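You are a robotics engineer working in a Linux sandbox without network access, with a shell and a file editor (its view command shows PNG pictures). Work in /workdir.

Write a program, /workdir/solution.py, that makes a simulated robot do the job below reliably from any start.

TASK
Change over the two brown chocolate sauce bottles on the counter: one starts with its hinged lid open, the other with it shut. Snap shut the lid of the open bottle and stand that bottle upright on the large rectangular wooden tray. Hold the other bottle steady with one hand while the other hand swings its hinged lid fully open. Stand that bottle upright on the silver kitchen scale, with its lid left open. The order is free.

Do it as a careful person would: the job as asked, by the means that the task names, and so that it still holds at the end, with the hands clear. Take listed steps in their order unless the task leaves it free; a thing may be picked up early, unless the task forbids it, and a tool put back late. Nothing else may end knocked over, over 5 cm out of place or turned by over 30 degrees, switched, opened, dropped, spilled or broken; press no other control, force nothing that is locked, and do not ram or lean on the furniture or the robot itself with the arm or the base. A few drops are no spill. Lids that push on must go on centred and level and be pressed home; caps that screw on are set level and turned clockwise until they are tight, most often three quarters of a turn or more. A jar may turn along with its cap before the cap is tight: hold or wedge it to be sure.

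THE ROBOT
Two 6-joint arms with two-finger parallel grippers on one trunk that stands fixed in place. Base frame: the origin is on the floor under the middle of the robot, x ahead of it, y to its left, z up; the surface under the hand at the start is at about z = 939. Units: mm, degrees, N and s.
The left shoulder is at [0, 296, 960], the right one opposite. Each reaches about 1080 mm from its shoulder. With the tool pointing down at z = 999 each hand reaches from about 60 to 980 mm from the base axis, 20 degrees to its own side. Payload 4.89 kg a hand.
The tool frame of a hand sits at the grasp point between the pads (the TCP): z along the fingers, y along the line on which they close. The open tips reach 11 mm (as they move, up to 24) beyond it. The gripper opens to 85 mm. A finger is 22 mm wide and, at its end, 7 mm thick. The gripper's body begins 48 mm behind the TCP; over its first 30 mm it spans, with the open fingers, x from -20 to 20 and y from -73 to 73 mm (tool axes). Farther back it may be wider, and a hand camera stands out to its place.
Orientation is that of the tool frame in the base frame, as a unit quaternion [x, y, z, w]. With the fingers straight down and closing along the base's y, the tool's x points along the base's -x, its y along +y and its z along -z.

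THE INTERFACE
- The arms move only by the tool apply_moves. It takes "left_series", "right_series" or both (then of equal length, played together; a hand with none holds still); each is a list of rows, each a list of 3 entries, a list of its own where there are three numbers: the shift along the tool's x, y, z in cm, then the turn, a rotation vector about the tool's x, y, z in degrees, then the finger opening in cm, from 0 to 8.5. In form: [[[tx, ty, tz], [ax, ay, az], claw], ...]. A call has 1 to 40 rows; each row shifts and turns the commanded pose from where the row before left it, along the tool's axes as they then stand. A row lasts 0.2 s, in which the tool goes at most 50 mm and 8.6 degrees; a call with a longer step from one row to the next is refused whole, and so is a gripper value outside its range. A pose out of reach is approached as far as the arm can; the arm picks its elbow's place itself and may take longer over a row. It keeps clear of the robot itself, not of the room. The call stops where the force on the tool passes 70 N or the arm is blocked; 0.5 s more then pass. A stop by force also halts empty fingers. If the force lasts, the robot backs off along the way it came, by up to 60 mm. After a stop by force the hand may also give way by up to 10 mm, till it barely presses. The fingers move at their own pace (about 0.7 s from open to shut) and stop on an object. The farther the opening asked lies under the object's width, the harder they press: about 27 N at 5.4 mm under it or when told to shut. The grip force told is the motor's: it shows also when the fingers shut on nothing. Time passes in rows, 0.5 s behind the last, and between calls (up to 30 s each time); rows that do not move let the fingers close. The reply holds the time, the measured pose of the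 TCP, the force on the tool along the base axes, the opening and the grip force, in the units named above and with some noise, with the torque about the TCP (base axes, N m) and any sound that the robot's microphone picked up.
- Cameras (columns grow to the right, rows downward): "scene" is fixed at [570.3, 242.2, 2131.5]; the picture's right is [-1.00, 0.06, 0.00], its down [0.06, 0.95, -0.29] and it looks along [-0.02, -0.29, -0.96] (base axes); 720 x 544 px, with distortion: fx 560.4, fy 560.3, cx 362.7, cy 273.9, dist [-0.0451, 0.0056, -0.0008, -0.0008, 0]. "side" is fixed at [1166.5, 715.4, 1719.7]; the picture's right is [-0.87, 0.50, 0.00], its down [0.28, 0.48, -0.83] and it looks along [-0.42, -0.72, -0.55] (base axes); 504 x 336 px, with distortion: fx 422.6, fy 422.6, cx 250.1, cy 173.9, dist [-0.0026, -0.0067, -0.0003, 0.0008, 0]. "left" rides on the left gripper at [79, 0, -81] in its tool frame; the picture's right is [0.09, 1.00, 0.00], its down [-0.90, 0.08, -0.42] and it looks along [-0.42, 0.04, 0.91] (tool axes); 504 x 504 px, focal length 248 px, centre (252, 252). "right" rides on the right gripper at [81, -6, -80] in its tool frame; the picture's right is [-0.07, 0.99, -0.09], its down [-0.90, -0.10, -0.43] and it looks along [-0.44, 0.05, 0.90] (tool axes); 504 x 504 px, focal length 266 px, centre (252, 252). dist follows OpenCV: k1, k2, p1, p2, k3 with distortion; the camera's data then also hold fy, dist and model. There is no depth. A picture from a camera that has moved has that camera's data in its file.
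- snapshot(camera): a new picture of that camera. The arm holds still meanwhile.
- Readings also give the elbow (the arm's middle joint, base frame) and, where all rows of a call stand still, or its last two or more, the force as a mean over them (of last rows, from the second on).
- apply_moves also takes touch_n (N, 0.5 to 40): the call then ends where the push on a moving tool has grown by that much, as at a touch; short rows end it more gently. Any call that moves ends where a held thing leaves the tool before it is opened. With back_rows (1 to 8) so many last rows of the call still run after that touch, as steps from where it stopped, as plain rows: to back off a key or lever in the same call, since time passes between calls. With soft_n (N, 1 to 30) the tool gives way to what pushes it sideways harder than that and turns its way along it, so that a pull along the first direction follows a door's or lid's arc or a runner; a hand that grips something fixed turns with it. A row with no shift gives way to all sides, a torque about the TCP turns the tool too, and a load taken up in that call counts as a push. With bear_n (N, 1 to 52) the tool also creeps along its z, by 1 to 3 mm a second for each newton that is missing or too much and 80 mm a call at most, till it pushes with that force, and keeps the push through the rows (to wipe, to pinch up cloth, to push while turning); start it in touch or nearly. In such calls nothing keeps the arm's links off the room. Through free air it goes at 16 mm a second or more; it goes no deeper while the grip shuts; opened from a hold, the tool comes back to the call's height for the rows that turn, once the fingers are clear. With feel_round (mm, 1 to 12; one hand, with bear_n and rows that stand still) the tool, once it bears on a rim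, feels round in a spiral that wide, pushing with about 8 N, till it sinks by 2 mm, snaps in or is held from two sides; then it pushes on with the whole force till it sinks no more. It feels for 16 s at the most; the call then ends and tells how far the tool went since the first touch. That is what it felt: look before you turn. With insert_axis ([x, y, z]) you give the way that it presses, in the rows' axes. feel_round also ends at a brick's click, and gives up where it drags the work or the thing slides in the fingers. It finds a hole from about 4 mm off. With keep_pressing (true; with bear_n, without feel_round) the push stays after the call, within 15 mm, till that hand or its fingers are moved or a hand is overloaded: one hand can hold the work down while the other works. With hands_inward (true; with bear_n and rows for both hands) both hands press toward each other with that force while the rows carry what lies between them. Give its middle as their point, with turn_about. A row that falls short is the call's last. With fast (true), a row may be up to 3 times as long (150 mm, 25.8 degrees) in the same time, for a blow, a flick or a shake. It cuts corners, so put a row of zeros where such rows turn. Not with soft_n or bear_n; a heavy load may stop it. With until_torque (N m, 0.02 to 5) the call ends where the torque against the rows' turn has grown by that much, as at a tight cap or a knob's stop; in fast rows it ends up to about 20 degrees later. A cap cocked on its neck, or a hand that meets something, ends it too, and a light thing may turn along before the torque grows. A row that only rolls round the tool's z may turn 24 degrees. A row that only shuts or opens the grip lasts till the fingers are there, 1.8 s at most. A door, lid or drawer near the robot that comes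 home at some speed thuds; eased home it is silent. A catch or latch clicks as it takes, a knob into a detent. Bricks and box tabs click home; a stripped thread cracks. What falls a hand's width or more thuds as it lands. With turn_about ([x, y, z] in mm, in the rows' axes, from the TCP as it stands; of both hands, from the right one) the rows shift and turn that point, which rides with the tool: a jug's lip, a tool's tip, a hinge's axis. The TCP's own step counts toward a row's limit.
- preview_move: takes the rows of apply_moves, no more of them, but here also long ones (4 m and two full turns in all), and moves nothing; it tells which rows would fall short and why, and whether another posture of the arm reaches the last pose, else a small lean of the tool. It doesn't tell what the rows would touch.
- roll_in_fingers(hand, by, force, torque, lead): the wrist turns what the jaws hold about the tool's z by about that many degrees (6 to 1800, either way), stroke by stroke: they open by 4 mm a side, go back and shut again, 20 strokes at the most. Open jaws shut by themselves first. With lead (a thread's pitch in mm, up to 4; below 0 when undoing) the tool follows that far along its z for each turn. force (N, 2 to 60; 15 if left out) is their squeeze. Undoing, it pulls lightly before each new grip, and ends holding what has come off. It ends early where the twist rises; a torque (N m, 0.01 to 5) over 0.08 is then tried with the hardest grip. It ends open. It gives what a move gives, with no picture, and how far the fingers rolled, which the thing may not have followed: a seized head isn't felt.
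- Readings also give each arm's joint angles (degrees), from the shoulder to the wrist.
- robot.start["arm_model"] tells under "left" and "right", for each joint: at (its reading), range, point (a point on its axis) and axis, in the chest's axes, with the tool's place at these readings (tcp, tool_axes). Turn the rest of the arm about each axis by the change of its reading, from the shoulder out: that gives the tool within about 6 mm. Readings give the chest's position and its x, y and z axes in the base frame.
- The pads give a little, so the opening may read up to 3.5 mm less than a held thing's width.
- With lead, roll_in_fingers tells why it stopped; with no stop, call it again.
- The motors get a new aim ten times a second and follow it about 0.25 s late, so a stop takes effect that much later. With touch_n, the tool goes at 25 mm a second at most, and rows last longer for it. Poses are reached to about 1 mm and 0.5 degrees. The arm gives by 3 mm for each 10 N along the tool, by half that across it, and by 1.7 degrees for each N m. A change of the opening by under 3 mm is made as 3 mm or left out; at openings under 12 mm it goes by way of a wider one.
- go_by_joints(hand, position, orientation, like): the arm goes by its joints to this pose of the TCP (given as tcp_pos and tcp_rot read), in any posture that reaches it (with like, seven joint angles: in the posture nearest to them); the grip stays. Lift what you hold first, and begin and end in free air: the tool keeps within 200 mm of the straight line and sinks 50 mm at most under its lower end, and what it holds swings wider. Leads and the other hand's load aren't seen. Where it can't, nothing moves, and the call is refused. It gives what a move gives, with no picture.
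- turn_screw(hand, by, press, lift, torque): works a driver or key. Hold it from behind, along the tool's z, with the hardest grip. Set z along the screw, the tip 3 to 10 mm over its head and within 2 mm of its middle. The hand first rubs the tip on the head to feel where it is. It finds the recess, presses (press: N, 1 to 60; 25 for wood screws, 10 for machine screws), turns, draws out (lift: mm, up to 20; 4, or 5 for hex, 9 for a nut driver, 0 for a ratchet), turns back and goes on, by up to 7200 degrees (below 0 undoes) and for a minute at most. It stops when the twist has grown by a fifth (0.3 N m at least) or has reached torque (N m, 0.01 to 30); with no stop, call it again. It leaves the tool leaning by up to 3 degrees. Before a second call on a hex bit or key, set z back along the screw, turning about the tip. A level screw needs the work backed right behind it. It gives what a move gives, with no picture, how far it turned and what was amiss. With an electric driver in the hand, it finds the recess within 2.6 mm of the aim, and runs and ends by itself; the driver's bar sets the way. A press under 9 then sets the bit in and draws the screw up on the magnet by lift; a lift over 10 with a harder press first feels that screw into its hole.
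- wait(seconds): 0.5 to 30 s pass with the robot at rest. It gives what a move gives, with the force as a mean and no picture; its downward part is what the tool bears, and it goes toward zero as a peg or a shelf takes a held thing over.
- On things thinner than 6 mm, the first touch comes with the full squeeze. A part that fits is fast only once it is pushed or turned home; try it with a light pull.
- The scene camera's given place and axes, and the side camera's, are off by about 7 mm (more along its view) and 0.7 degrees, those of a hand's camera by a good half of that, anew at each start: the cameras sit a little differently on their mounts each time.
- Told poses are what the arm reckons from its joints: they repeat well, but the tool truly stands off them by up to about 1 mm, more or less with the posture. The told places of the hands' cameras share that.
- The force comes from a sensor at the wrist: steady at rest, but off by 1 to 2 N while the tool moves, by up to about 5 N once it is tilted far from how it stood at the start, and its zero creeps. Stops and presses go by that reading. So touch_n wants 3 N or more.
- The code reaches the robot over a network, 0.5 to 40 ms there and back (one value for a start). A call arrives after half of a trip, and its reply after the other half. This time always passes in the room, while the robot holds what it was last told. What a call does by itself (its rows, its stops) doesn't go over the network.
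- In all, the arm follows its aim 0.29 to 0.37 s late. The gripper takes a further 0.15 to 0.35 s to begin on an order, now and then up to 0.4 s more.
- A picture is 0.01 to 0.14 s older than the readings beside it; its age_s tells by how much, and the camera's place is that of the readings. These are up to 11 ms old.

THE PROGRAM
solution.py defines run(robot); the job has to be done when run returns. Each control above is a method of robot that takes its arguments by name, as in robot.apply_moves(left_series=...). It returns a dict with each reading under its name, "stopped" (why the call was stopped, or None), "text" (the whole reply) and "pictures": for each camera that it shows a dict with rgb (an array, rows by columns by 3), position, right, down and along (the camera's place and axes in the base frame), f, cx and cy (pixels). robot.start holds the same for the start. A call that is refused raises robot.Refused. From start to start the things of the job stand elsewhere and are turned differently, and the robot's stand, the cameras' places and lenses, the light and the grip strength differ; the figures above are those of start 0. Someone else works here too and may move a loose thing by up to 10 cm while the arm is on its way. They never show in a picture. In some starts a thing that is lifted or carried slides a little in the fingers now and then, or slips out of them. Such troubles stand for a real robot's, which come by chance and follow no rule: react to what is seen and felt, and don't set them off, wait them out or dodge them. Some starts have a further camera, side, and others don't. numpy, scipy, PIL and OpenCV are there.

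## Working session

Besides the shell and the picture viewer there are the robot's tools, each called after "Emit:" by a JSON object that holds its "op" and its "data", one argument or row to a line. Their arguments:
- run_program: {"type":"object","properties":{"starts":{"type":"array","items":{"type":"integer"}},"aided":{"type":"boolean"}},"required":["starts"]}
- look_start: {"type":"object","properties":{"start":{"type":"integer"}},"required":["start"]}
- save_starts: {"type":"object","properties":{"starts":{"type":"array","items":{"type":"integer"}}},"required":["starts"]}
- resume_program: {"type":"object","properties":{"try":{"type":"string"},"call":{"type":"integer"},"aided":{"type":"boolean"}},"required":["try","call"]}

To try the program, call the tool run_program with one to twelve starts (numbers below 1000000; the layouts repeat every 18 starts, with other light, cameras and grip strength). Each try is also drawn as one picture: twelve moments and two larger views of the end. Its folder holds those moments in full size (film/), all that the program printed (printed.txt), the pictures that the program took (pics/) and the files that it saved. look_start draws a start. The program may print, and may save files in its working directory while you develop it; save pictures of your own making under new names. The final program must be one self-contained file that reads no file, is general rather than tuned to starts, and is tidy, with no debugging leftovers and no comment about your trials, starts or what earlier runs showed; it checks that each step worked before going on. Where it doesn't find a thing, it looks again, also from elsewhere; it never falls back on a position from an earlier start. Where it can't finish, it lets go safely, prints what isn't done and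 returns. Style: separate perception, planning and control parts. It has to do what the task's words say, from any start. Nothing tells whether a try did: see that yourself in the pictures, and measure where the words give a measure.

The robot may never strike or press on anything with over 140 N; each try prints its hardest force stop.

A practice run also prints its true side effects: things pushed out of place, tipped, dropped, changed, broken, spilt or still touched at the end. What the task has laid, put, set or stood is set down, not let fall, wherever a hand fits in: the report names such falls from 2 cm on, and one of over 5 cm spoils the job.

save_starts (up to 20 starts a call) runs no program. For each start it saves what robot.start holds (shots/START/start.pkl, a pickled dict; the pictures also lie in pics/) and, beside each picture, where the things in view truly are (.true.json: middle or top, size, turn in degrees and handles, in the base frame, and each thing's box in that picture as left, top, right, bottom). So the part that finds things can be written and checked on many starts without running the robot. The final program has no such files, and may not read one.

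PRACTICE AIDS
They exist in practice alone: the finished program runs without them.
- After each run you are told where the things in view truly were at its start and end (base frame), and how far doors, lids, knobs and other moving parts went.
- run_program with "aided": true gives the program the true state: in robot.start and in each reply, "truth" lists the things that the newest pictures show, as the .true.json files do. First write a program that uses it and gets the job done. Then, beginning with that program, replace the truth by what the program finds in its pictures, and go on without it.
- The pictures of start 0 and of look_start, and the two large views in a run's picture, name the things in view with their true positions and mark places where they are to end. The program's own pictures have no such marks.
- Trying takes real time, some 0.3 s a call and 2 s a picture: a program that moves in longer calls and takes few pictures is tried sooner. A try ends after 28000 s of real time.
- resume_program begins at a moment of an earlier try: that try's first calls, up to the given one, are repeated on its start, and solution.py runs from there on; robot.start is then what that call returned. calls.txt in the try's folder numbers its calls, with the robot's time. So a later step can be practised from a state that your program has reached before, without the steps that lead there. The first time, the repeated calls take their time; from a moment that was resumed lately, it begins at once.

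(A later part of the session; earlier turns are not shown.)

View /workdir/v/a.png

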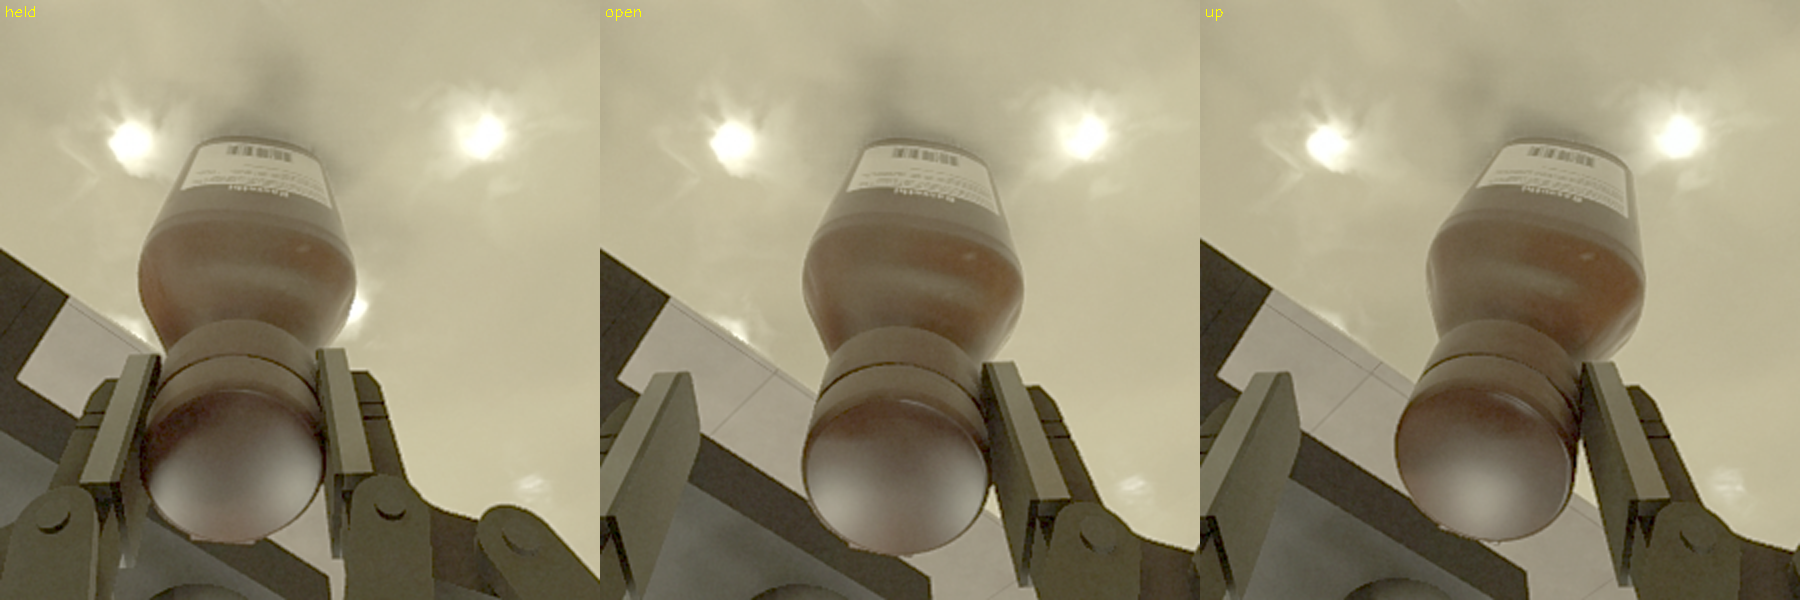

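```bash
cd /workdir && wc -l src/*.py && cat src/f_job.py
```

```text
  135 src/a_geometry.py
  204 src/b_scene.py
  255 src/c_bottle.py
  141 src/c_eyes.py
  366 src/d_plan.py
  106 src/e_arms.py
  276 src/f_job.py
 1483 total
# ======================================================================================================
# Control: the job
# ======================================================================================================

@dataclass(eq=False)
class Task:
    """What is to be done with one bottle, and how far that has got."""
    bottle: Bottle
    stroke: str
    goal: str
    located: bool = True
    lid_worked: bool = False
    setbacks: int = 0

    @property
    def lid_done(self):
        return self.lid_worked and (self.bottle.lid < 8.0 if self.stroke == "shut" else self.bottle.lid > LID_OPEN - 8.0)


Hold = namedtuple("Hold", "hand task grasp unladen")  # `unladen`: the force reading before the fingers shut


class Job:
    ROUNDS, SETBACKS = 24, 8
    STATIONS = ((-50.0, 55.0), (0.0, 85.0), (50.0, 55.0))  # azimuth from the arm's own direction, and pitch

    def __init__(self, robot):
        self.arms = Arms(robot)
        self.eyes = Eyes(robot, self.arms.spheres)
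        self.scene, self.models = self.eyes.scene, self.arms.models
        self.tasks = []

    def do(self):
        """Look, do what is left to do with one bottle, and look again, till both are seen to be done."""
        self.survey()
        self.look_over()
        for _ in range(self.ROUNDS):
            pending = [task for task in self.tasks if not self.is_done(task) and task.setbacks < self.SETBACKS]
            if not pending:
                break
            task = min(pending, key=lambda task: task.setbacks // 2)
            try:
                self.advance(task)
            except Trouble as trouble:
                print(f"Looking again, because {trouble}.")
                task.setbacks += 1
            self.look_over()

    def is_done(self, task):
        return task.located and task.lid_done and self.scene.is_on(task.goal, task.bottle.foot)

    def advance(self, task):
        if not task.located:
            raise Trouble(f"the bottle for the {task.goal} wasn't seen standing")
        task.located, stroke = False, None if task.lid_done else task.stroke
        obstacles = self.obstacles(task)
        setdown = plan_setdown(self.models, HANDS, self.scene, obstacles, task.goal, task.bottle.size)
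        plan = setdown and plan_work(self.models, self.scene, obstacles, task.bottle, setdown[0], stroke)
        if not plan:
            raise Trouble(f"no clear way to the {task.goal} was found")
        if plan.mover:
            with self.holding(plan.mover, task, plan.grasp) as hold:
                self.carry(hold, plan.foot, plan.front)
            if plan.mover != plan.holder:
                self.rest()
        with self.holding(plan.holder, task, plan.hold) as hold:
            if stroke:
                self.work_lid(OTHER[plan.holder], task)
            self.deliver(hold)

    def others(self, task):
        return [other.bottle for other in self.tasks if other is not task]

    def obstacles(self, task):
        return Obstacles(self.scene, self.others(task))

    # ---- getting about

    def route(self, hand, target):
        """Up, across above everything on the counter, and down to the target."""
        ends = (overhead(pose, self.scene.counter_z) for pose in (self.arms.pose(hand), target))
        return [pose for pose in ends if self.models[hand].reaches(pose)] + [target]

    def travel(self, hand, target, opening=WIDE_OPEN):
        self.arms.move(hand, self.route(hand, target), opening=opening)

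    def rest(self):
        self.arms.move_both({hand: self.route(hand, rest_pose(hand, self.scene.counter_z)) for hand in HANDS})

    # ---- looking

    def overviews(self):
        """Pictures of the whole counter from one camera after another, for as long as they are asked for."""
        for camera in (*self.eyes.fixed_cameras, "scene", *HANDS, "scene"):
            self.rest()
            if camera in HANDS:
                self.travel(camera, lookout_pose(camera, self.scene.counter_z))
            yield self.eyes.picture(camera)

    def survey(self):
        """Find everything, look closely at each bottle with the hand on its side, and set up the two tasks."""
        first = None
        for picture in self.overviews():
            first = first or picture
            spotted = self.eyes.spot_bottles(picture) if self.eyes.read_scene(picture) else []
            if len(spotted) < 2:
                continue
            spotted.sort(key=lambda bottle: -bottle.foot[1])
            bottles = [self.eyes.study(hand, self.views(hand, rough, [other]), rough)
                       for hand, rough, other in zip(HANDS, spotted, spotted[::-1])]
            if all(bottles) and level_distance(bottles[0].foot, bottles[1].foot) > BODY_DEPTH:
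                break
        else:
            raise Trouble("the two bottles, the tray and the scale weren't all found")
        self.eyes.align([first, self.eyes.picture("scene")], bottles)
        shut, wide = sorted(bottles, key=lambda bottle: bottle.lid)
        self.tasks = [Task(wide, "shut", "tray"), Task(shut, "open", "scale")]

    def views(self, hand, bottle, others, turned=0.0):
        """Views of a bottle from close by, from those of the stations that the hand can reach."""
        model, views = self.models[hand], []
        for azimuth, pitch in self.STATIONS:
            pose = view_pose(model, bottle.foot, azimuth + turned, pitch)
            if pose:
                self.travel(hand, pose)
                views.append(self.eyes.view(self.eyes.picture(hand), others))
        self.rest()
        return views

    def look_over(self):
        """With the arms drawn back, see where everything stands; look closely at bottles that have been moved."""
        self.rest()
        picture = self.eyes.picture("scene")
        spotted = self.eyes.spot_bottles(picture, self.tasks[0].bottle.size)
        for task, seen in zip(self.tasks, pair_up([task.bottle for task in self.tasks], spotted)):
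            if seen and level_distance(seen.foot, task.bottle.foot) > 18.0:
                task.bottle, task.located = replace(task.bottle, foot=seen.foot), False
        bottles = [task.bottle for task in self.tasks]
        self.eyes.read_scene(picture, bottles)
        self.eyes.read_clutter(picture, bottles)
        for task in self.tasks:
            if not task.located and task.setbacks <= self.SETBACKS:
                self.locate(task)

    def locate(self, task):
        hand = min(HANDS, key=lambda hand: level_distance(task.bottle.foot, self.models[hand].base))
        views = self.views(hand, task.bottle, self.others(task), turned=(0.0, 20.0, -20.0)[task.setbacks % 3])
        bottle = self.eyes.find_near(views, task.bottle)
        if bottle:
            task.bottle, task.located = bottle, True

    # ---- handling a bottle

    @contextmanager
    def holding(self, hand, task, grasp):
        """Grip a bottle after a last look at it; whatever happens then, stand it down, let go and draw back."""
        arms, pose = self.arms, grasp.pose_on(task.bottle)
        self.travel(hand, pose.backed(grasp.run_up), grasp.opening)
        if not self.eyes.confirms(self.eyes.view(self.eyes.picture(hand), self.others(task)), task.bottle):
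            raise Trouble("the bottle no longer stands as it did")
        try:
            if arms.feel(hand, [pose], force=4.0, step=10.0):
                raise Trouble("the open fingers met something")
            hold = Hold(hand, task, grasp, arms.force(hand))
            arms.grip(hand, 0.0)
            if abs(arms.width(hand) - grasp.width) > 6.0:
                raise Trouble("the fingers didn't close on the bottle as they should")
            yield hold
        finally:
            self.stand_down(hand, task, grasp)

    def stand_down(self, hand, task, grasp):
        arms = self.arms
        bottle = grasp.carried(task.bottle, arms.pose(hand))
        if arms.grips(hand):
            arms.feel(hand, [arms.pose(hand).moved(UP * (self.scene.counter_z - 12.0 - bottle.foot[2]))], 4.0, step=3.0)
        if arms.opening[hand] < grasp.opening:
            task.bottle = replace(bottle, foot=self.scene.grounded(bottle.foot))
            arms.grip(hand, grasp.opening)
        arms.move(hand, [arms.pose(hand).backed(grasp.run_up)], step=15.0)

    def carry(self, hold, foot, front):
        """Carry the held bottle to just above a place. If it sinks or meets anything, make for level ground."""
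        arms, (hand, task, grasp, unladen) = self.arms, hold
        poses, refuges = plan_carry(self.models[hand], self.scene, self.obstacles(task), grasp, task.bottle, foot, front)
        arms.move(hand, [grasp.pose_on(task.bottle).moved(UP * grasp.gap)], step=6.0)
        if (unladen - arms.force(hand))[2] < 1.5:
            raise Trouble("the bottle's weight wasn't felt")
        if arms.feel(hand, poses, force=3.0, step=15.0):
            here = arms.pose(hand).moved(8.0 * UP)
            refuge = min(refuges, key=lambda pose: level_distance(pose.position, here.position))
            if arms.grips(hand) and level_distance(refuge.position, here.position) > 8.0:
                arms.move(hand, [here], step=4.0)
                arms.feel(hand, [refuge.raised_to(here.position[2])], force=5.0, step=10.0)
            raise Trouble("the bottle slipped or touched something")
        task.bottle = replace(task.bottle, foot=foot, axes=turn(2, front))

    def deliver(self, hold):
        """Carry the held bottle to its goal, and see that the goal is still under it."""
        task = hold.task
        for _ in range(3):
            self.eyes.read_scene(self.eyes.picture("scene"), [task.bottle, *self.others(task)])
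            if self.scene.is_on(task.goal, task.bottle.foot):
                return
            setdown = plan_setdown(self.models, [hold.hand], self.scene, self.obstacles(task), task.goal, task.bottle.size)
            if not setdown:
                raise Trouble(f"no clear way to the {task.goal} was found")
            _, foot, azimuth = setdown
            self.carry(hold, foot, azimuth - hold.grasp.azimuth)

    # ---- working a lid

    def work_lid(self, hand, task):
        """Open or shut the lid of the bottle that the other hand holds."""
        try:
            task.lid_worked = (self.swing_open if task.stroke == "open" else self.snap_shut)(hand, task.bottle)
        finally:
            self.travel(hand, rest_pose(hand, self.scene.counter_z), opening=0.0)
        if not task.lid_worked:
            raise Trouble(f"the lid wasn't felt to {task.stroke}")
        task.bottle = replace(task.bottle, lid=LID_OPEN if task.stroke == "open" else 0.0)

    def swing_open(self, hand, bottle):
        """Thumb the lid open: lean on the cap, slide up under the tab, and push the lid over to its stop."""
        arms, push = self.arms, bottle.front + 180.0

        def tip(ahead, height):
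            return tip_pose(bottle.foot, push, PRY_PITCH, ahead, height, bottle.size)

        self.travel(hand, tip(-45.0, 161.0), opening=0.0)
        arms.move(hand, [tip(-26.0, 161.0)], step=10.0)
        arms.settle(hand)
        free, ahead = arms.force(hand), -CAP_RADIUS
        for _ in range(5):
            arms.move(hand, [tip(ahead, 161.0)], step=3.0, loaded=True)
            arms.settle(hand)
            lean = (free - arms.force(hand)) @ heading(push)
            if lean > 3.0:
                break
            ahead += min(2.5, (4.0 - lean) / 1.2)
        arms.move(hand, [tip(ahead, 167.0), tip(ahead + 1.5, 174.0), tip(ahead + 4.5, 184.0), tip(ahead + 6.0, 189.0)],
                  step=2.0, loaded=True)
        stuck = arms.feel(hand, [tip(-3.0, 193.0), tip(10.0, 196.0), tip(26.0, 196.0)], 10.0, step=4.0, loaded=True)
        at_stop = not stuck and arms.feel(hand, [tip(48.0, 192.0)], force=4.0, step=1.0, loaded=True)
        arms.move(hand, [arms.pose(hand).moved(20.0 * UP - 12.0 * heading(push))], step=8.0)
        return at_stop

    def snap_shut(self, hand, bottle):
        """Lift the lid from behind, fold it over the cap and press its front down till it clicks or is fully home."""
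        arms, push = self.arms, bottle.front

        def tip(ahead, height):
            return tip_pose(bottle.foot, push, SHUT_PITCH, ahead, height, bottle.size)

        self.travel(hand, tip(-78.0, 160.0), opening=0.0)
        arms.move(hand, [tip(-50.0, 160.0)], step=10.0)
        arms.move(hand, [tip(-44.0, 176.0), tip(-34.0, 192.0), tip(-24.0, 199.0), tip(24.0, 200.0)], step=4.0,
                  loaded=True)
        pressed = False
        for force in (22.0, 32.0, 40.0):
            if not arms.heard("click"):
                pressed = arms.feel(hand, [tip(24.0, 168.0)], force, step=1.5, loaded=True)
        pressed = pressed or arms.heard("click")
        arms.move(hand, [tip(24.0, 215.0)], step=8.0, loaded=True)
        return pressed


def run(robot):
    job = Job(robot)
    try:
        job.do()
    except Trouble as trouble:
        print(f"Stopped, because {trouble}.")
    for stroke, goal in (("shut", "tray"), ("open", "scale")):
        if not any(task.goal == goal and job.is_done(task) for task in job.tasks):
            print(f"Not done: {stroke} a bottle's lid and stand that bottle on the {goal}.")
```

```bash
cd /workdir && cat src/e_arms.py && cat dev/build.sh && cat dev/trace.py && cat dev/x3.py
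```

```text
# ======================================================================================================
# Control: moving the arms
# ======================================================================================================

class Trouble(Exception):
    """A step didn't work as planned; the job looks afresh and tries again."""


class Arms:
    """Takes the hands through poses, and keeps their latest readings."""

    ROW_SHIFT, ROW_TURN, ROWS_PER_CALL = 40.0, 8.0, 40

    def __init__(self, robot):
        self.robot, self.reading = robot, robot.start
        self.models = {hand: ArmModel(hand, robot.start) for hand in HANDS}
        self.opening = {hand: min(self.width(hand), WIDE_OPEN) for hand in HANDS}
        self.aim = {hand: self.measured(hand) for hand in HANDS}

    def measured(self, hand):
        return (np.array(self.reading[f"{hand}_tcp_pos"], float),
                Rotation.from_quat(self.reading[f"{hand}_tcp_rot"]).as_matrix())

    def pose(self, hand, aimed=False):
        position, axes = self.aim[hand] if aimed else self.measured(hand)
        azimuth = float(azimuth_of(axes[:, 1])) - 90.0
        pitch = np.degrees(np.arctan2(-axes[2, 2], axes[:, 2] @ heading(azimuth)))
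        return self.models[hand].unwound(Pose(position, azimuth, pitch))

    def width(self, hand):
        return self.reading[f"{hand}_grip_width"]

    def grips(self, hand):
        """Whether the fingers are shut on something."""
        return self.opening[hand] == 0.0 and self.width(hand) > 10.0

    def force(self, hand):
        return np.array(self.reading[f"{hand}_ft_force"], float)

    def spheres(self, hand):
        return self.models[hand].spheres(self.pose(hand), self.width(hand))

    def heard(self, sound):
        return sound in self.reading["text"].lower()

    def move(self, hand, poses, step=ROW_SHIFT, opening=None, loaded=False):
        """Go through the poses. A `loaded` hand presses on something, and goes on from its aim, not its place."""
        if opening is not None:
            self.opening[hand] = opening
        if self._play({hand: self._rows(hand, poses, step, loaded)}):
            raise Trouble(f"the {hand} arm was {self.reading['stopped']}")
        if not loaded and np.linalg.norm(self.measured(hand)[0] - poses[-1].position) > 10.0:
            raise Trouble(f"the {hand} arm fell short of its aim")

    def move_both(self, poses):
        if self._play({hand: self._rows(hand, poses[hand], self.ROW_SHIFT, False) for hand in HANDS}):
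            raise Trouble(f"the arms were {self.reading['stopped']}")

    def feel(self, hand, poses, force, step, loaded=False):
        """Go through the poses till the push on the tool has grown by `force`; tells whether it did."""
        return self._play({hand: self._rows(hand, poses, step, loaded)}, touch_n=force)

    def grip(self, hand, opening):
        self.opening[hand] = opening
        self.settle(hand)

    def settle(self, hand):
        self._play({hand: [self._still(hand)] * 3})

    def _still(self, hand):
        return [[0.0, 0.0, 0.0], [0.0, 0.0, 0.0], self.opening[hand] / 10.0]

    def _rows(self, hand, poses, step, loaded):
        if not loaded:
            self.aim[hand] = self.measured(hand)
        (position, axes), last, rows = self.aim[hand], self.pose(hand, aimed=True), []
        for pose in map(self.models[hand].unwound, poses):
            angle = np.hypot(pose.azimuth - last.azimuth, pose.pitch - last.pitch)
            count = int(max(np.linalg.norm(pose.position - last.position) / step, angle / self.ROW_TURN)) + 1
            for index in range(1, count + 1):
                target = last.toward(pose, index / count)
                twist = Rotation.from_matrix(axes.T @ target.axes).as_rotvec(degrees=True)
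                twist *= min(1.0, 8.5 / max(np.linalg.norm(twist), 1e-9))
                shift = axes.T @ (target.position - position)
                rows.append([(shift / 10.0).tolist(), twist.tolist(), self.opening[hand] / 10.0])
                position, axes = target.position, axes @ Rotation.from_rotvec(twist, degrees=True).as_matrix()
            last = pose
        self.aim[hand] = position, axes
        return rows

    def _play(self, rows, **options):
        """Send rows for one or both hands; tells whether the robot stopped early."""
        count = max(map(len, rows.values()))
        rows = {hand: series + [self._still(hand)] * (count - len(series)) for hand, series in rows.items()}
        for first in range(0, count, self.ROWS_PER_CALL):
            series = {f"{hand}_series": rows[hand][first:first + self.ROWS_PER_CALL] for hand in rows}
            try:
                self.reading = self.robot.apply_moves(**series, **options)
            except self.robot.Refused as refusal:
                raise Trouble(f"a move was refused ({refusal})") from refusal
            if self.reading["stopped"]:
                self.aim.update({hand: self.measured(hand) for hand in rows})
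                return True
        return False


#!/bin/bash
cd /workdir; if [ "$1" = final ]; then cat src/[a-f]*.py > solution.py; else cat src/[a-f]*.py dev/trace.py $@ > solution.py; fi; python3 -c "import solution" && wc -l solution.py


# ---- development overlay
import pickle as _pk, time as _time, traceback as _tb
np.set_printoptions(precision=1, suppress=True, linewidth=200)
_L = []; _SH = []; _G = {'truth': None}
def _log(*a): _L.append(' '.join(str(x) for x in a))
def _true():
    out = []
    T = _G['truth'] or []
    for b in T:
        if b['name'] == 'chocolate sauce bottle':
            l = [t for t in T if 'flip lid' in t['name'] and np.linalg.norm(np.subtract(t['pivot'], b['centre'])) < 92]
            out.append((b, l[0] if l else None))
    return out
def _fmt(x):
    if isinstance(x, Bottle):
        s = f'B({x.foot} f{x.front:.0f} l{x.lid:.0f} s{x.size:.3f}' + ('' if x.upright else f' axis{x.axes[:,2]}')
        T = _true()
        if T:
            b, l = min(T, key=lambda t: level_distance(t[0]['centre'], x.at(83)))
            s += f" ERR{x.at(83.2) - b['centre']} top{x.at(166.3)[2]-b['foot_top_z'][1]:.1f} yaw{wrap(x.front - b['yaw'] + 90):.0f} tilt{b['tilt']}" + (f" truelid{l['now']}" if l else '')
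        return s + ')'
    if isinstance(x, WorkPlan): return f'Plan({x.foot} f{x.front:.0f} {x.holder} {x.hold.azimuth} mover {x.mover} {x.grasp and (x.grasp.azimuth, x.grasp.pitch)})'
    if isinstance(x, Rectangle): return f'R({x.centre[:2]} {x.yaw:.0f} {x.size[0]:.0f})' + str([(t['name'][-4:], t.get('centre', t.get('top'))[:2], t['yaw']) for t in _G['truth'] or [] if t['name'] == ('wooden tray' if x.size[0] > 300 else 'kitchen scale pan')])
    if isinstance(x, (list, tuple)): return '[' + ', '.join(map(_fmt, x)) + ']'
    if isinstance(x, (float, np.floating)): return f'{x:.2f}'
    return str(x)
def _wrap(owner, name, enter=False):
    f = owner[name] if isinstance(owner, dict) else getattr(owner, name, None)
    if f is None: return
    def g(*a, **k):
        if enter: _log('==', name, *[x for x in a if isinstance(x, str)], *[x.stroke for x in a if isinstance(x, Task)]); _G['step'] = name
        t = _time.process_time(); r = f(*a, **k)
        if not enter: _log('  ', name, '->', _fmt(r), f'{_time.process_time() - t:.1f}s')
        return r
    if isinstance(owner, dict): owner[name] = g
    else: setattr(owner, name, g)
for _n in ('survey', 'advance', 'look_over', 'locate', 'holding', 'carry', 'swing_open', 'snap_shut', 'deliver', 'stand_up', 'stand_down'): _wrap(Job, _n, True)
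for _n in ('spot_bottles', 'study', 'find_near', 'find_lying'): _wrap(Eyes, _n)
for _n in ('plan_work', 'plan_setdown', 'find_tray', 'find_scale', 'plan_righting'):
    if _n in globals(): _wrap(globals(), _n)
_pc = plan_carry
def plan_carry(arm, scene, obstacles, grasp, bottle, foot, front):
    t = _time.process_time(); r = _pc(arm, scene, obstacles, grasp, bottle, foot, front)
    F = np.array([grasp.carried(bottle, p).foot for p in r[0]])
    _log('   plan_carry len', round(level_distance(np.diff(F, axis=0), 0).sum()), 'span', round(level_distance(F[0], F[-1])), 'maxfall', round((F - scene.grounded(F))[:, 2].max()), f'{_time.process_time() - t:.1f}s')
    _G.setdefault('paths', []).append(dict(F=F, clutter=np.packbits(scene.clutter), shot=len(_SH) - 1))
    return r
_P = {}
def _changes(r):
    T = r.get('truth')
    if not T: return
    _G['truth'] = T; out = []
    for t in T:
        c = t.get('centre') or t.get('top')
        if c is None or 'flip lid' in t['name'] or 'button' in t['name'] or 'goal' in t['name']: continue
        known = _P.setdefault(t['name'], [])
        if t['name'] != 'chocolate sauce bottle':
            d = min([np.linalg.norm(np.subtract(k, c)) for k in known] + [1e4])
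            if d > 3.5:
                known.append(c)
                if d < 1e4: out.append(f"{'MOVED' if 'tray' in t['name'] or 'scale' in t['name'] else 'another'} {t['name']} {c} d{d:.0f}")
            continue
        same = [x for x in T if x['name'] == t['name']]
        if len(known) < 2 and all(np.linalg.norm(np.subtract(k, c)) > 40 for k in known): known.append(c); continue
        free = [i for i, k in enumerate(known) if not any(x is not t and np.linalg.norm(np.subtract(k, x['centre'])) < 4 for x in same)] or range(len(known))
        i = min(free, key=lambda i: np.linalg.norm(np.subtract(known[i], c)))
        d = np.subtract(c, known[i])
        if np.linalg.norm(d) > 3.5:
            known[i] = c; j = _G.get('job')
            held = [h for h in HANDS if j.arms.opening[h] == 0 and j.arms.width(h) > 5 and np.linalg.norm(np.subtract(r.get(h + '_tcp_pos', j.arms.pose(h).position), c)) < 170]
            out.append(f"{'held' if held else 'MOVED'} bottle {c} by {d} tilt{t.get('tilt')}" + (f" dz{r.get(held[0] + '_tcp_pos', [0, 0, 0])[2] - c[2]:.0f}" if held else ''))
    if out: _log('      >>', ' ; '.join(out))
class _Spy:
    def __init__(s, r): s.r = r; s.start = r.start; s.Refused = r.Refused; s.n = 0; s.last = r.start
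    def __getattr__(s, name):
        def call(**k):
            r = getattr(s.r, name)(**k); s.n += 1
            if name == 'snapshot':
                _G['truth'] = r.get('truth'); j = _G.get('job')
                _SH.append(dict(cam=k['camera'], pic=r['pictures'][k['camera']], truth=r.get('truth'), step=_G.get('step'), n=s.n, mounts=dict(j.eyes.mounts), z=j.scene.counter_z, counter=j.scene.counter and vars(j.scene.counter), tray=j.scene.tray and vars(j.scene.tray), scale=j.scene.scale and vars(j.scene.scale), read={a: b for a, b in s.last.items() if a not in ('pictures', 'truth')}))
                _log(f'   #{s.n} snap{len(_SH) - 1}', k['camera'], [(b['centre'], b['yaw'], b['tilt'], l and l['now']) for b, l in _true()] if _G['truth'] else '')
            else:
                s.last = r
                extra = [x for x in r['text'].split('\n') if not x.startswith(('left_', 'right_', 'chest', 'time', 'left joints', 'right joints'))]
                for h in HANDS:
                    if h + '_series' in k or k.get('hand') == h:
                        _log(f"   #{s.n} t{r['time']} {h[0]} {r[h + '_tcp_pos']} F{r[h + '_ft_force']} w{r[h + '_grip_width']} g{r[h + '_gripper_force']}", ' | '.join(extra).replace("the force on the tool changed by as much as was asked; the commanded pose now lies on the row's line, as far along as the tool got", 'TOUCH'))
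            _changes(r)
            return r
        return call
_run = run; _init = Job.__init__; _print = print
def _i(s, r): _G['job'] = s; _init(s, r)
Job.__init__ = _i
def print(*a): _log('!!', *a); _print(*a)
def run(robot):
    try: _run(_Spy(robot))
    except Exception: print(_tb.format_exc())
    finally:
        open('log.txt', 'w').write('\n'.join(_L).replace('.0,', ',').replace('.0]', ']') + '\n')
        _pk.dump(dict(start={k: v for k, v in robot.start.items() if k != 'pictures'}, shots=[dict(s, pic=dict(s['pic'], rgb=None)) for s in _SH]), open('shots.pkl', 'wb'))

def _x(robot):
    job = Job(robot); arms = job.arms; arms.opening['left'] = 0
    def say(t): _print(t, arms.reading['time'], arms.force('left'), arms.reading['left_torque'], arms.width('left'), [(b['centre'], b['tilt'], l and l['now']) for b, l in _true()][-1:])
    job.eyes.picture('left'); say('start')
    arms.grip('left', 66.0); job.eyes.picture('left'); say('open')
    arms.settle('left'); job.eyes.picture('left'); say('wait')
    arms.settle('left'); say('wait')
    for i in range(4):
        arms.move('left', [arms.pose('left').moved(UP * 4)], 2); job.eyes.picture('left'); say('up')
_run = _x
```

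```bash
cd /workdir && cat src/d_plan.py
```

```text
# ======================================================================================================
# Planning: the arms' reach and clearance, grasps, lid strokes, and where to work and to set down
# ======================================================================================================

WIDE_OPEN = 85.0
TRAVEL_HEIGHT = 250.0      # above what a bottle stands on: clears a lid that stands straight up
CLUTTER_HEIGHT = 160.0     # taken for all that isn't part of the job
TIP_EDGE = np.array([-11.0, 0.0, 24.0])  # the upper edge of the shut fingertips, in tool axes
HOLD_PITCH, SHUT_PITCH, PRY_PITCH = 42.0, 40.0, 20.0


@dataclass(frozen=True, eq=False)
class Pose:
    """A pose of the tool with the fingers closing level; `position` may hold many places at once."""
    position: np.ndarray
    azimuth: float
    pitch: float = 90.0

    @property
    def axes(self):
        return tool_axes(self.azimuth, self.pitch)

    def moved(self, shift):
        return replace(self, position=self.position + shift)

    def backed(self, distance):
        return self.moved(-distance * self.axes[:, 2])

    def raised_to(self, z):
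        return replace(self, position=np.maximum(self.position, [-np.inf, -np.inf, z]))

    def toward(self, other, share):
        return Pose(self.position + share * (other.position - self.position),
                    self.azimuth + share * (other.azimuth - self.azimuth),
                    self.pitch + share * (other.pitch - self.pitch))


@dataclass(frozen=True)
class Grasp:
    """A way to hold an upright bottle; the azimuth counts from the bottle's front."""
    azimuth: float
    pitch: float
    height: float
    short_of_axis: float
    width: float
    opening: float
    run_up: float
    gap: float  # between the carried bottle and what it passes over

    def pose(self, foot, front, size):
        azimuth = front + self.azimuth
        return Pose(foot + size * (UP * self.height - heading(azimuth) * self.short_of_axis), azimuth, self.pitch)

    def pose_on(self, bottle):
        return self.pose(bottle.foot, bottle.front, bottle.size)

    def carried(self, bottle, pose):
        """The bottle as it is when the hand that holds it has this pose."""
        front = pose.azimuth - self.azimuth
        return replace(bottle, foot=pose.position - self.pose(0.0, front, bottle.size).position, axes=turn(2, front))


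def cap_grasp(azimuth, pitch=90.0):
    return Grasp(azimuth, pitch, 172.0, 0.0, width=2 * CAP_RADIUS, opening=66.0, run_up=55.0, gap=8.0)


def body_grasp(azimuth):
    return Grasp(azimuth, HOLD_PITCH, 91.0, 12.0, width=BODY_DEPTH, opening=WIDE_OPEN, run_up=75.0, gap=12.0)


SHIFTING_GRASPS = ([(cap_grasp(a), 0.0) for a in (0.0, 180.0)] + [(body_grasp(a), 100.0) for a in (90.0, -90.0)]
                   + [(cap_grasp(a, 70.0), 150.0) for a in (0.0, 180.0)])  # each with its cost


class ArmModel:
    """One arm in the posture that it starts in: elbow up, wrist not flipped."""

    def __init__(self, hand, start):
        model, chest_axes = start["arm_model"][hand], np.array(start["chest axes"])
        points = start["chest position"] + np.array(model["point"] + [model["tcp"]]) @ chest_axes
        axes = np.array(model["axis"]) @ chest_axes
        self.side, self.base = SIDE[hand], points[0]
        self.limits = np.delete(np.array(model["range"]), 2, axis=0)
        self.upper_arm = np.linalg.norm(np.cross(points[3] - points[1], axes[1]))
        self.forearm = np.linalg.norm(np.cross(points[4] - points[3], axes[1]))
        self.forearm_offset, self.wrist_offset = (points[[4, 5]] - points[0]) @ axes[1]
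        self.wrist_link = abs((points[6] - points[5]) @ axes[5])
        self.tool_length = abs((points[7] - points[5]) @ axes[6])

    def swing(self, pose):
        """The azimuth of the plane in which the arm bends."""
        reach = pose.backed(self.tool_length).position - self.base
        span = np.maximum(level_distance(reach, 0.0), abs(self.wrist_offset) + 1.0)
        return azimuth_of(reach) - np.degrees(np.arcsin(self.wrist_offset / span))

    def unwound(self, pose):
        """The same pose, its azimuth counted so that the last joint is within half a turn of its middle."""
        swing = float(self.swing(pose))
        return replace(pose, azimuth=swing + wrap(pose.azimuth - swing))

    def posture(self, pose):
        """Whether the pose is well within the joints' ranges, and the places of the elbow and wrist."""
        tool, swing = pose.axes, self.swing(pose)
        ahead, left = heading(swing), heading(swing + 90.0)
        link = np.cross(tool[:, 2], left)
        link /= np.maximum(np.linalg.norm(link, axis=-1, keepdims=True), 1e-6)
        wrist = pose.backed(self.tool_length).position - self.wrist_link * link
        out, high = np.sum((wrist - self.base) * ahead, axis=-1), (wrist - self.base)[..., 2]
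        a, b = self.upper_arm, self.forearm
        bend = np.arccos(np.clip((out ** 2 + high ** 2 - a * a - b * b) / (2 * a * b), -1.0, 1.0))
        lean = np.arctan2(out, high) - np.arctan2(b * np.sin(bend), a + b * np.cos(bend))
        nod = lean + bend + np.arctan2(link[..., 2], np.sum(link * ahead, axis=-1))
        sway = np.arccos(np.clip(-self.side * left @ tool[:, 2], -1.0, 1.0))
        roll = self.side * np.arctan2(-link @ tool[:, 1], -link @ tool[:, 0])
        joints = np.degrees(np.stack([-self.side * np.radians(swing), lean, bend, nod, sway, roll], axis=-1))
        margin = np.array([5.0, 5.0, 14.0, 5.0, 12.0, 8.0])
        fine = np.all((joints > self.limits[:, 0] + margin) & (joints < self.limits[:, 1] - margin), axis=-1)
        elbow = (self.base + self.forearm_offset * left
                 + a * (np.sin(lean)[..., None] * ahead + np.cos(lean)[..., None] * UP))
        return fine & (joints[..., 4] > 22.0) & (out > 120.0), elbow, wrist, left

    def reaches(self, *poses):
        return np.all(np.broadcast_arrays(*(self.posture(pose)[0] for pose in poses)), axis=0)

    def spheres(self, pose, opening=WIDE_OPEN):
        """Spheres (x, y, z, radius) that cover the fingers (the first eight), hand, camera, wrist and forearm."""
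        half = opening / 2
        finger = [(half + 3, 14 - 0.15 * opening, 15), (half + 7, -6 - 0.15 * opening, 17),
                  (half + 20, -42, 22), (36 + 0.2 * opening, -68, 25)]
        hand = np.array([(0, sign * y, z, r) for y, z, r in finger for sign in (-1, 1)]
                        + [(0, 0, -72, 30), (0, 0, -110, 44), (0, 0, -150, 44), (0, 0, -195, 46), (0, 0, -242, 52),
                           (0, 0, -275, 46), (50, 0, -95, 14), (84, 0, -88, 21)], float)
        centres = list(np.moveaxis(pose.position[..., None, :] + hand[:, :3] @ pose.axes.T, -2, 0))
        _, elbow, wrist, left = self.posture(pose)
        across = (self.forearm_offset - self.wrist_offset) * left
        centres += [wrist + share * across for share in (0.0, 0.5, 1.0, 1.25)]
        centres += [elbow + share * (wrist + across - elbow) for share in (0.8, 0.6, 0.4, 0.2, 0.0)]
        radii = np.concatenate([hand[:, 3], [62, 48, 55, 50], [48, 48, 50, 56, 70]])
        centres = np.stack(centres, axis=-2)
        return np.concatenate([centres, np.broadcast_to(radii[:, None], (*centres.shape[:-1], 1))], axis=-1)


def gap_between(spheres, others):
    distance = np.linalg.norm(spheres[..., :, None, :3] - others[..., None, :, :3], axis=-1)
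    return (distance - spheres[..., :, None, 3] - others[..., None, :, 3]).min(axis=(-2, -1))


class Obstacles:
    """What stands on the counter, as flat-topped outlines of a few heights."""

    def __init__(self, scene, bottles):
        self.counter_z = scene.counter_z
        in_tray = scene.tray.depth_of(ROOM.points)
        walls = (in_tray > -8.0) & (in_tray < TRAY_WALL + 8.0)
        lengthwise = np.abs((ROOM.points - scene.tray.centre) @ heading(scene.tray.yaw))
        outlines = [(scene.scale.depth_of(ROOM.points) > -8.0, SCALE_TOP + 3.0), (in_tray > 0.0, TRAY_FLOOR),
                    (walls, TRAY_SIDE), (walls & (lengthwise > scene.tray.size[0] / 2 - TRAY_WALL - 8.0), TRAY_RIM),
                    (scene.clutter, CLUTTER_HEIGHT)]
        for bottle in bottles:
            for part in (~ON_LID, ON_LID):
                points = bottle.place(CORNERS, ON_LID)[part]
                mask = np.zeros(ROOM.shape, np.uint8)
                cells = np.rint((points[:, :2] - ROOM.low) / ROOM.cell)[:, ::-1]
                cv2.fillConvexPoly(mask, cv2.convexHull(np.int32(cells)), 1)
                outlines.append((mask > 0, points[:, 2].max() - self.counter_z))
        self.levels = [(ROOM.distance_to(mask), self.counter_z + height) for mask, height in outlines]

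    def clearance(self, spheres):
        gaps = [np.hypot(ROOM.read(distance, spheres), np.maximum(spheres[..., 2] - top, 0.0))
                for distance, top in self.levels]
        return (np.min(gaps + [spheres[..., 2] - self.counter_z], axis=0) - spheres[..., 3]).min(axis=-1)

    def lift_needed(self, spheres):
        """How far a set of spheres has to be raised to clear everything."""
        lifts = []
        for distance, top in self.levels:
            overlap = spheres[..., 3] ** 2 - ROOM.read(distance, spheres) ** 2
            lifts.append(np.where(overlap > 0.0, top + np.sqrt(np.abs(overlap)) - spheres[..., 2], -np.inf))
        return np.max(lifts, axis=(0, -1))

    def highest_near(self, points, reach):
        return np.max([np.where(ROOM.read(distance, points) < reach, top, self.counter_z)
                       for distance, top in self.levels], axis=0)

    def room_around(self, feet):
        """The level distance from a bottle's foot to the nearest thing that rises above that foot."""
        return np.min([np.where(feet[..., 2] < top - 4.0, ROOM.read(distance, feet), 1e4)
                       for distance, top in self.levels], axis=0)


def shortfall(value, wanted):
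    return np.maximum(wanted - value, 0.0)


def crowding(clearance):
    """A cost that grows slowly as a clearance gets small, and steeply once it is almost gone."""
    return 3.0 * shortfall(clearance, 35.0) + 100.0 * shortfall(clearance, 10.0)


def tip_pose(foot, push, pitch, ahead, height, size=1.0):
    """Shut fingers pointing along `push`, their upper edge `ahead` of a bottle's axis and `height` over its foot."""
    edge = foot + size * (heading(push) * ahead + UP * height)
    return Pose(edge - tool_axes(push, pitch) @ TIP_EDGE, push, pitch)


@dataclass(frozen=True, eq=False)
class WorkPlan:
    """Where a bottle is to stand for the work on its lid, and who takes it there with which grasp, if anyone."""
    foot: np.ndarray
    front: float
    holder: str
    hold: Grasp
    mover: str = None
    grasp: Grasp = None


def work_cost(arms, obstacles, holder, hold, feet, front, size, stroke):
    """The cost of holding a bottle at each of these places, while the other hand does `stroke` on its lid."""
    pose = hold.pose(feet, front, size)
    poses = (pose, pose.backed(hold.run_up), pose.backed(hold.run_up).raised_to(feet[0, 2] + TRAVEL_HEIGHT))
    holding = arms[holder].spheres(pose)
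    fine = arms[holder].reaches(*poses)
    gap = np.min([obstacles.clearance(arms[holder].spheres(p)) for p in poses], axis=0)
    if stroke is not None:
        arm = arms[OTHER[holder]]
        push, pitch = (front + 180.0, PRY_PITCH) if stroke == "open" else (front, SHUT_PITCH)
        for ahead, height in ((-85.0, TRAVEL_HEIGHT), (-85.0, 158.0), (-20.0, 158.0), (45.0, 190.0)):
            tip = tip_pose(feet, push, pitch, ahead, height, size)
            spheres = arm.spheres(tip, 0.0)
            fine = fine & arm.reaches(tip)
            gap = np.min([gap, obstacles.clearance(spheres), gap_between(spheres[:, 8:], holding[:, 8:])], axis=0)
    slant = abs(wrap(pose.azimuth + 45.0 * SIDE[holder]))
    return np.where(fine, crowding(gap) + 2.0 * slant + 20.0 * shortfall(30.0, slant) * (stroke is not None), np.inf)


def shift_cost(arm, obstacles, grasp, bottle, feet, front):
    """The cost of taking a bottle in a straight line to each of these places."""
    take, put = grasp.pose_on(bottle), grasp.pose(feet, front, bottle.size)
    poses = [take, take.backed(grasp.run_up), put, put.backed(grasp.run_up)]
    if not arm.reaches(*poses[:2]):
        return np.full(len(feet), np.inf)
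    cost = sum(crowding(obstacles.clearance(arm.spheres(pose, grasp.opening))) for pose in poses) / 2
    shares = np.linspace(0.0, 1.0, 12)[:, None, None]
    room = obstacles.room_around(bottle.foot + shares * (feet - bottle.foot)).min(axis=0)
    blocked = room < min(60.0, obstacles.room_around(bottle.foot)) - 3.0
    cost = cost + blocked * (500.0 if grasp.height > CAP_BOTTOM else 200.0)
    cost = cost + 0.1 * level_distance(bottle.foot, arm.base) + 0.5 * level_distance(feet, bottle.foot)
    return np.where(arm.reaches(*poses), cost, np.inf)


def plan_work(arms, scene, obstacles, bottle, holder, stroke):
    """The best way to get a bottle into the holder's hand, with room for `stroke` ("open", "shut" or None)."""
    options = []
    for side in (90.0, -90.0):
        hold = body_grasp(side)
        cost = work_cost(arms, obstacles, holder, hold, bottle.foot[None], bottle.front, bottle.size, stroke)[0]
        options.append((cost, WorkPlan(bottle.foot, bottle.front, holder, hold)))
    feet = Grid((420.0, -420.0), (860.0, 421.0), 15.0).points.reshape(-1, 3) + UP * scene.counter_z
    room, inland = obstacles.room_around(feet), scene.counter.depth_of(feet)
    free = (room > 55.0) & (inland > 65.0)
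    feet, tight = feet[free], (2.0 * shortfall(room, 95.0) + 1.5 * shortfall(inland, 140.0))[free]
    hold = body_grasp(SIDE[holder] * (90.0 if stroke == "open" else -90.0))
    for slant in (20.0, 32.0, 45.0, 58.0, 70.0) if len(feet) else ():
        front = wrap(-SIDE[holder] * slant - hold.azimuth)
        working = tight + work_cost(arms, obstacles, holder, hold, feet, front, bottle.size, stroke)
        for mover in HANDS:
            for grasp, extra in SHIFTING_GRASPS:
                cost = working + extra + shift_cost(arms[mover], obstacles, grasp, bottle, feet, front)
                best = np.argmin(cost)
                options.append((cost[best] + 15.0 * (mover != holder),
                                WorkPlan(feet[best], front, holder, hold, mover, grasp)))
    cost, plan = min(options, key=lambda option: option[0])
    return plan if cost < 2000.0 else None


def plan_setdown(arms, hands, scene, obstacles, goal, size):
    """The best hand, place for the bottle's foot and azimuth of the holding hand, on the "tray" or the "scale"."""
    if goal == "scale":
        feet, off_centre = scene.pan[None], 0.0
    else:
        feet = Grid.around(scene.tray.centre, 240.0, 8.0).points.reshape(-1, 3) + UP * (scene.counter_z + TRAY_FLOOR)
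        feet = feet[scene.tray.depth_of(feet) > TRAY_WALL + BODY_WIDTH / 2 + 10.0]
        off_centre = 0.3 * level_distance(feet, scene.tray.centre) + 6.0 * shortfall(scene.tray.depth_of(feet), 100.0)
    options = []
    for hand in hands:
        for azimuth in np.arange(-100.0, 101.0, 10.0):
            hold = body_grasp(0.0)
            pose = hold.pose(feet, azimuth, size)
            poses = (pose, pose.backed(hold.run_up), pose.moved(UP * (TRAY_RIM + hold.gap - TRAY_FLOOR)))
            gap = np.min([obstacles.clearance(arms[hand].spheres(p)) for p in poses], axis=0)
            cost = (off_centre + crowding(gap) + 0.5 * np.abs(wrap(azimuth - azimuth_of(feet - arms[hand].base)))
                    + 0.2 * level_distance(feet, arms[hand].base) + 1e4 * (obstacles.room_around(feet) < 37.0))
            cost = np.where(arms[hand].reaches(*poses), cost, np.inf)
            options.append((cost.min(), hand, feet[np.argmin(cost)], azimuth))
    cost, *plan = min(options, key=lambda option: option[0])
    return plan if cost < 2500.0 else None


def plan_carry(arm, scene, obstacles, grasp, bottle, foot, front):
    """Poses that take a held bottle to just above a place: low over what lies on the way, and round what is tall.

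    Also gives those of the poses under which the bottle would find level ground.
    """
    take, put = arm.unwound(grasp.pose_on(bottle)), arm.unwound(grasp.pose(foot, front, bottle.size))
    span, swing = level_distance(foot, bottle.foot), put.azimuth - take.azimuth
    shares = np.linspace(0.0, 1.0, int(max(span / 8.0, abs(swing) / 7.0)) + 2)[:, None]
    fronts = take.azimuth - grasp.azimuth + shares[:, 0] * swing
    bulges = min(span, 300.0) * np.array([0.0, -0.25, 0.25, -0.5, 0.5, -0.8, 0.8, -1.2, 1.2])
    early, late = (bulge.ravel() for bulge in np.meshgrid(bulges, bulges))
    aside = 3.0 * shares * (1.0 - shares) * ((1.0 - shares) * early + shares * late)
    line = bottle.foot + shares * (foot - bottle.foot)
    feet = scene.grounded(line[:, None] + aside[..., None] * heading(azimuth_of(foot - bottle.foot) + 90.0))
    steps = level_distance(np.diff(feet, axis=0, prepend=feet[:1]), 0.0)
    run = np.cumsum(steps, axis=0)

    soles = feet + np.multiply.outer([-1.0, 1.0], heading(fronts + 90.0)[:, None] * (BODY_WIDTH - BODY_DEPTH) / 2)
    room = obstacles.room_around(soles).min(axis=0) - 4.0
    reach = np.minimum(np.minimum(room[0] + 0.3 * run, room[-1] + 0.3 * (run[-1] - run)), BODY_DEPTH / 2 + 16.0)
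    levels = obstacles.highest_near(soles, np.maximum(reach, BODY_DEPTH / 2)).max(axis=0) + grasp.gap
    lid = (bottle.place(UP * CAP_TOP, on_lid=True) - bottle.foot) @ bottle.axes
    for level, places, azimuth in zip(levels, feet, fronts):
        hand = arm.spheres(grasp.pose(places, azimuth, bottle.size), grasp.width) + [0.0, 0.0, 0.0, 6.0]
        top = np.insert(places + turn(2, azimuth) @ lid, 3, TAB_END + 6.0, axis=1)
        np.maximum(level, places[:, 2] + obstacles.lift_needed(np.hstack([hand, top[:, None]])), out=level)
    heights = np.max(levels - np.abs(run[:, None] - run), axis=1) - feet[..., 2]

    poses = [grasp.pose(places + UP * height[:, None], azimuth, bottle.size)
             for places, height, azimuth in zip(feet, heights, fronts)]
    risk = (1.0 + heights / 15.0 + shortfall(50.0, heights) / 5.0 + 5.0 * (scene.controls.depth_of(feet) > -40.0)
            + shortfall(room, 70.0) / 40.0 * (heights < grasp.gap + 1.0)
            + shortfall(scene.counter.depth_of(feet), 70.0) + 100.0 * ~np.array([arm.reaches(p) for p in poses]))
    best = np.argmin(np.sum(steps * risk, axis=0))
    poses, feet = [replace(pose, position=pose.position[best]) for pose in poses], feet[:, best]
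    level_ground = (room[:, best] > BODY_DEPTH / 2 + 8.0) & ((scene.scale.depth_of(feet) < 0) | scene.is_on("scale", feet))
    level_ground[[0, -1]] = True
    return poses, [pose for pose, level in zip(poses, level_ground) if level]


def view_pose(arm, foot, aside, pitch):
    """A pose that shows a bottle to the hand's camera, turned and tilted as nearly as asked as the arm allows."""
    outward = float(azimuth_of(foot - arm.base))
    for change in np.arange(0.0, 61.0, 5.0):
        tilted = max(pitch - change, 40.0)
        for share in (1.0, 0.75, 0.5) if change < 40.0 else (0.25, 0.0):
            azimuth = outward + share * aside
            back = (TRAVEL_HEIGHT - 130.0) * np.tan(np.radians(0.8 * (90.0 - tilted)))
            pose = Pose(foot + UP * TRAVEL_HEIGHT - heading(azimuth) * back, azimuth, tilted)
            if arm.reaches(pose):
                return pose
    return None


def overhead(pose, counter_z):
    """The pose raised till the hand, with the camera that hangs under it, passes over the bottles."""
    return pose.raised_to(counter_z + TRAVEL_HEIGHT + 2.0 * shortfall(pose.pitch, 40.0))


def rest_pose(hand, counter_z):
    return Pose(np.array([330.0, SIDE[hand] * 330.0, counter_z + 330.0]), 0.0)


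def lookout_pose(hand, counter_z):
    """A pose from which the hand's camera takes in most of the counter."""
    return Pose(np.array([600.0, SIDE[hand] * 90.0, counter_z + 480.0]), 0.0, 88.0)
```

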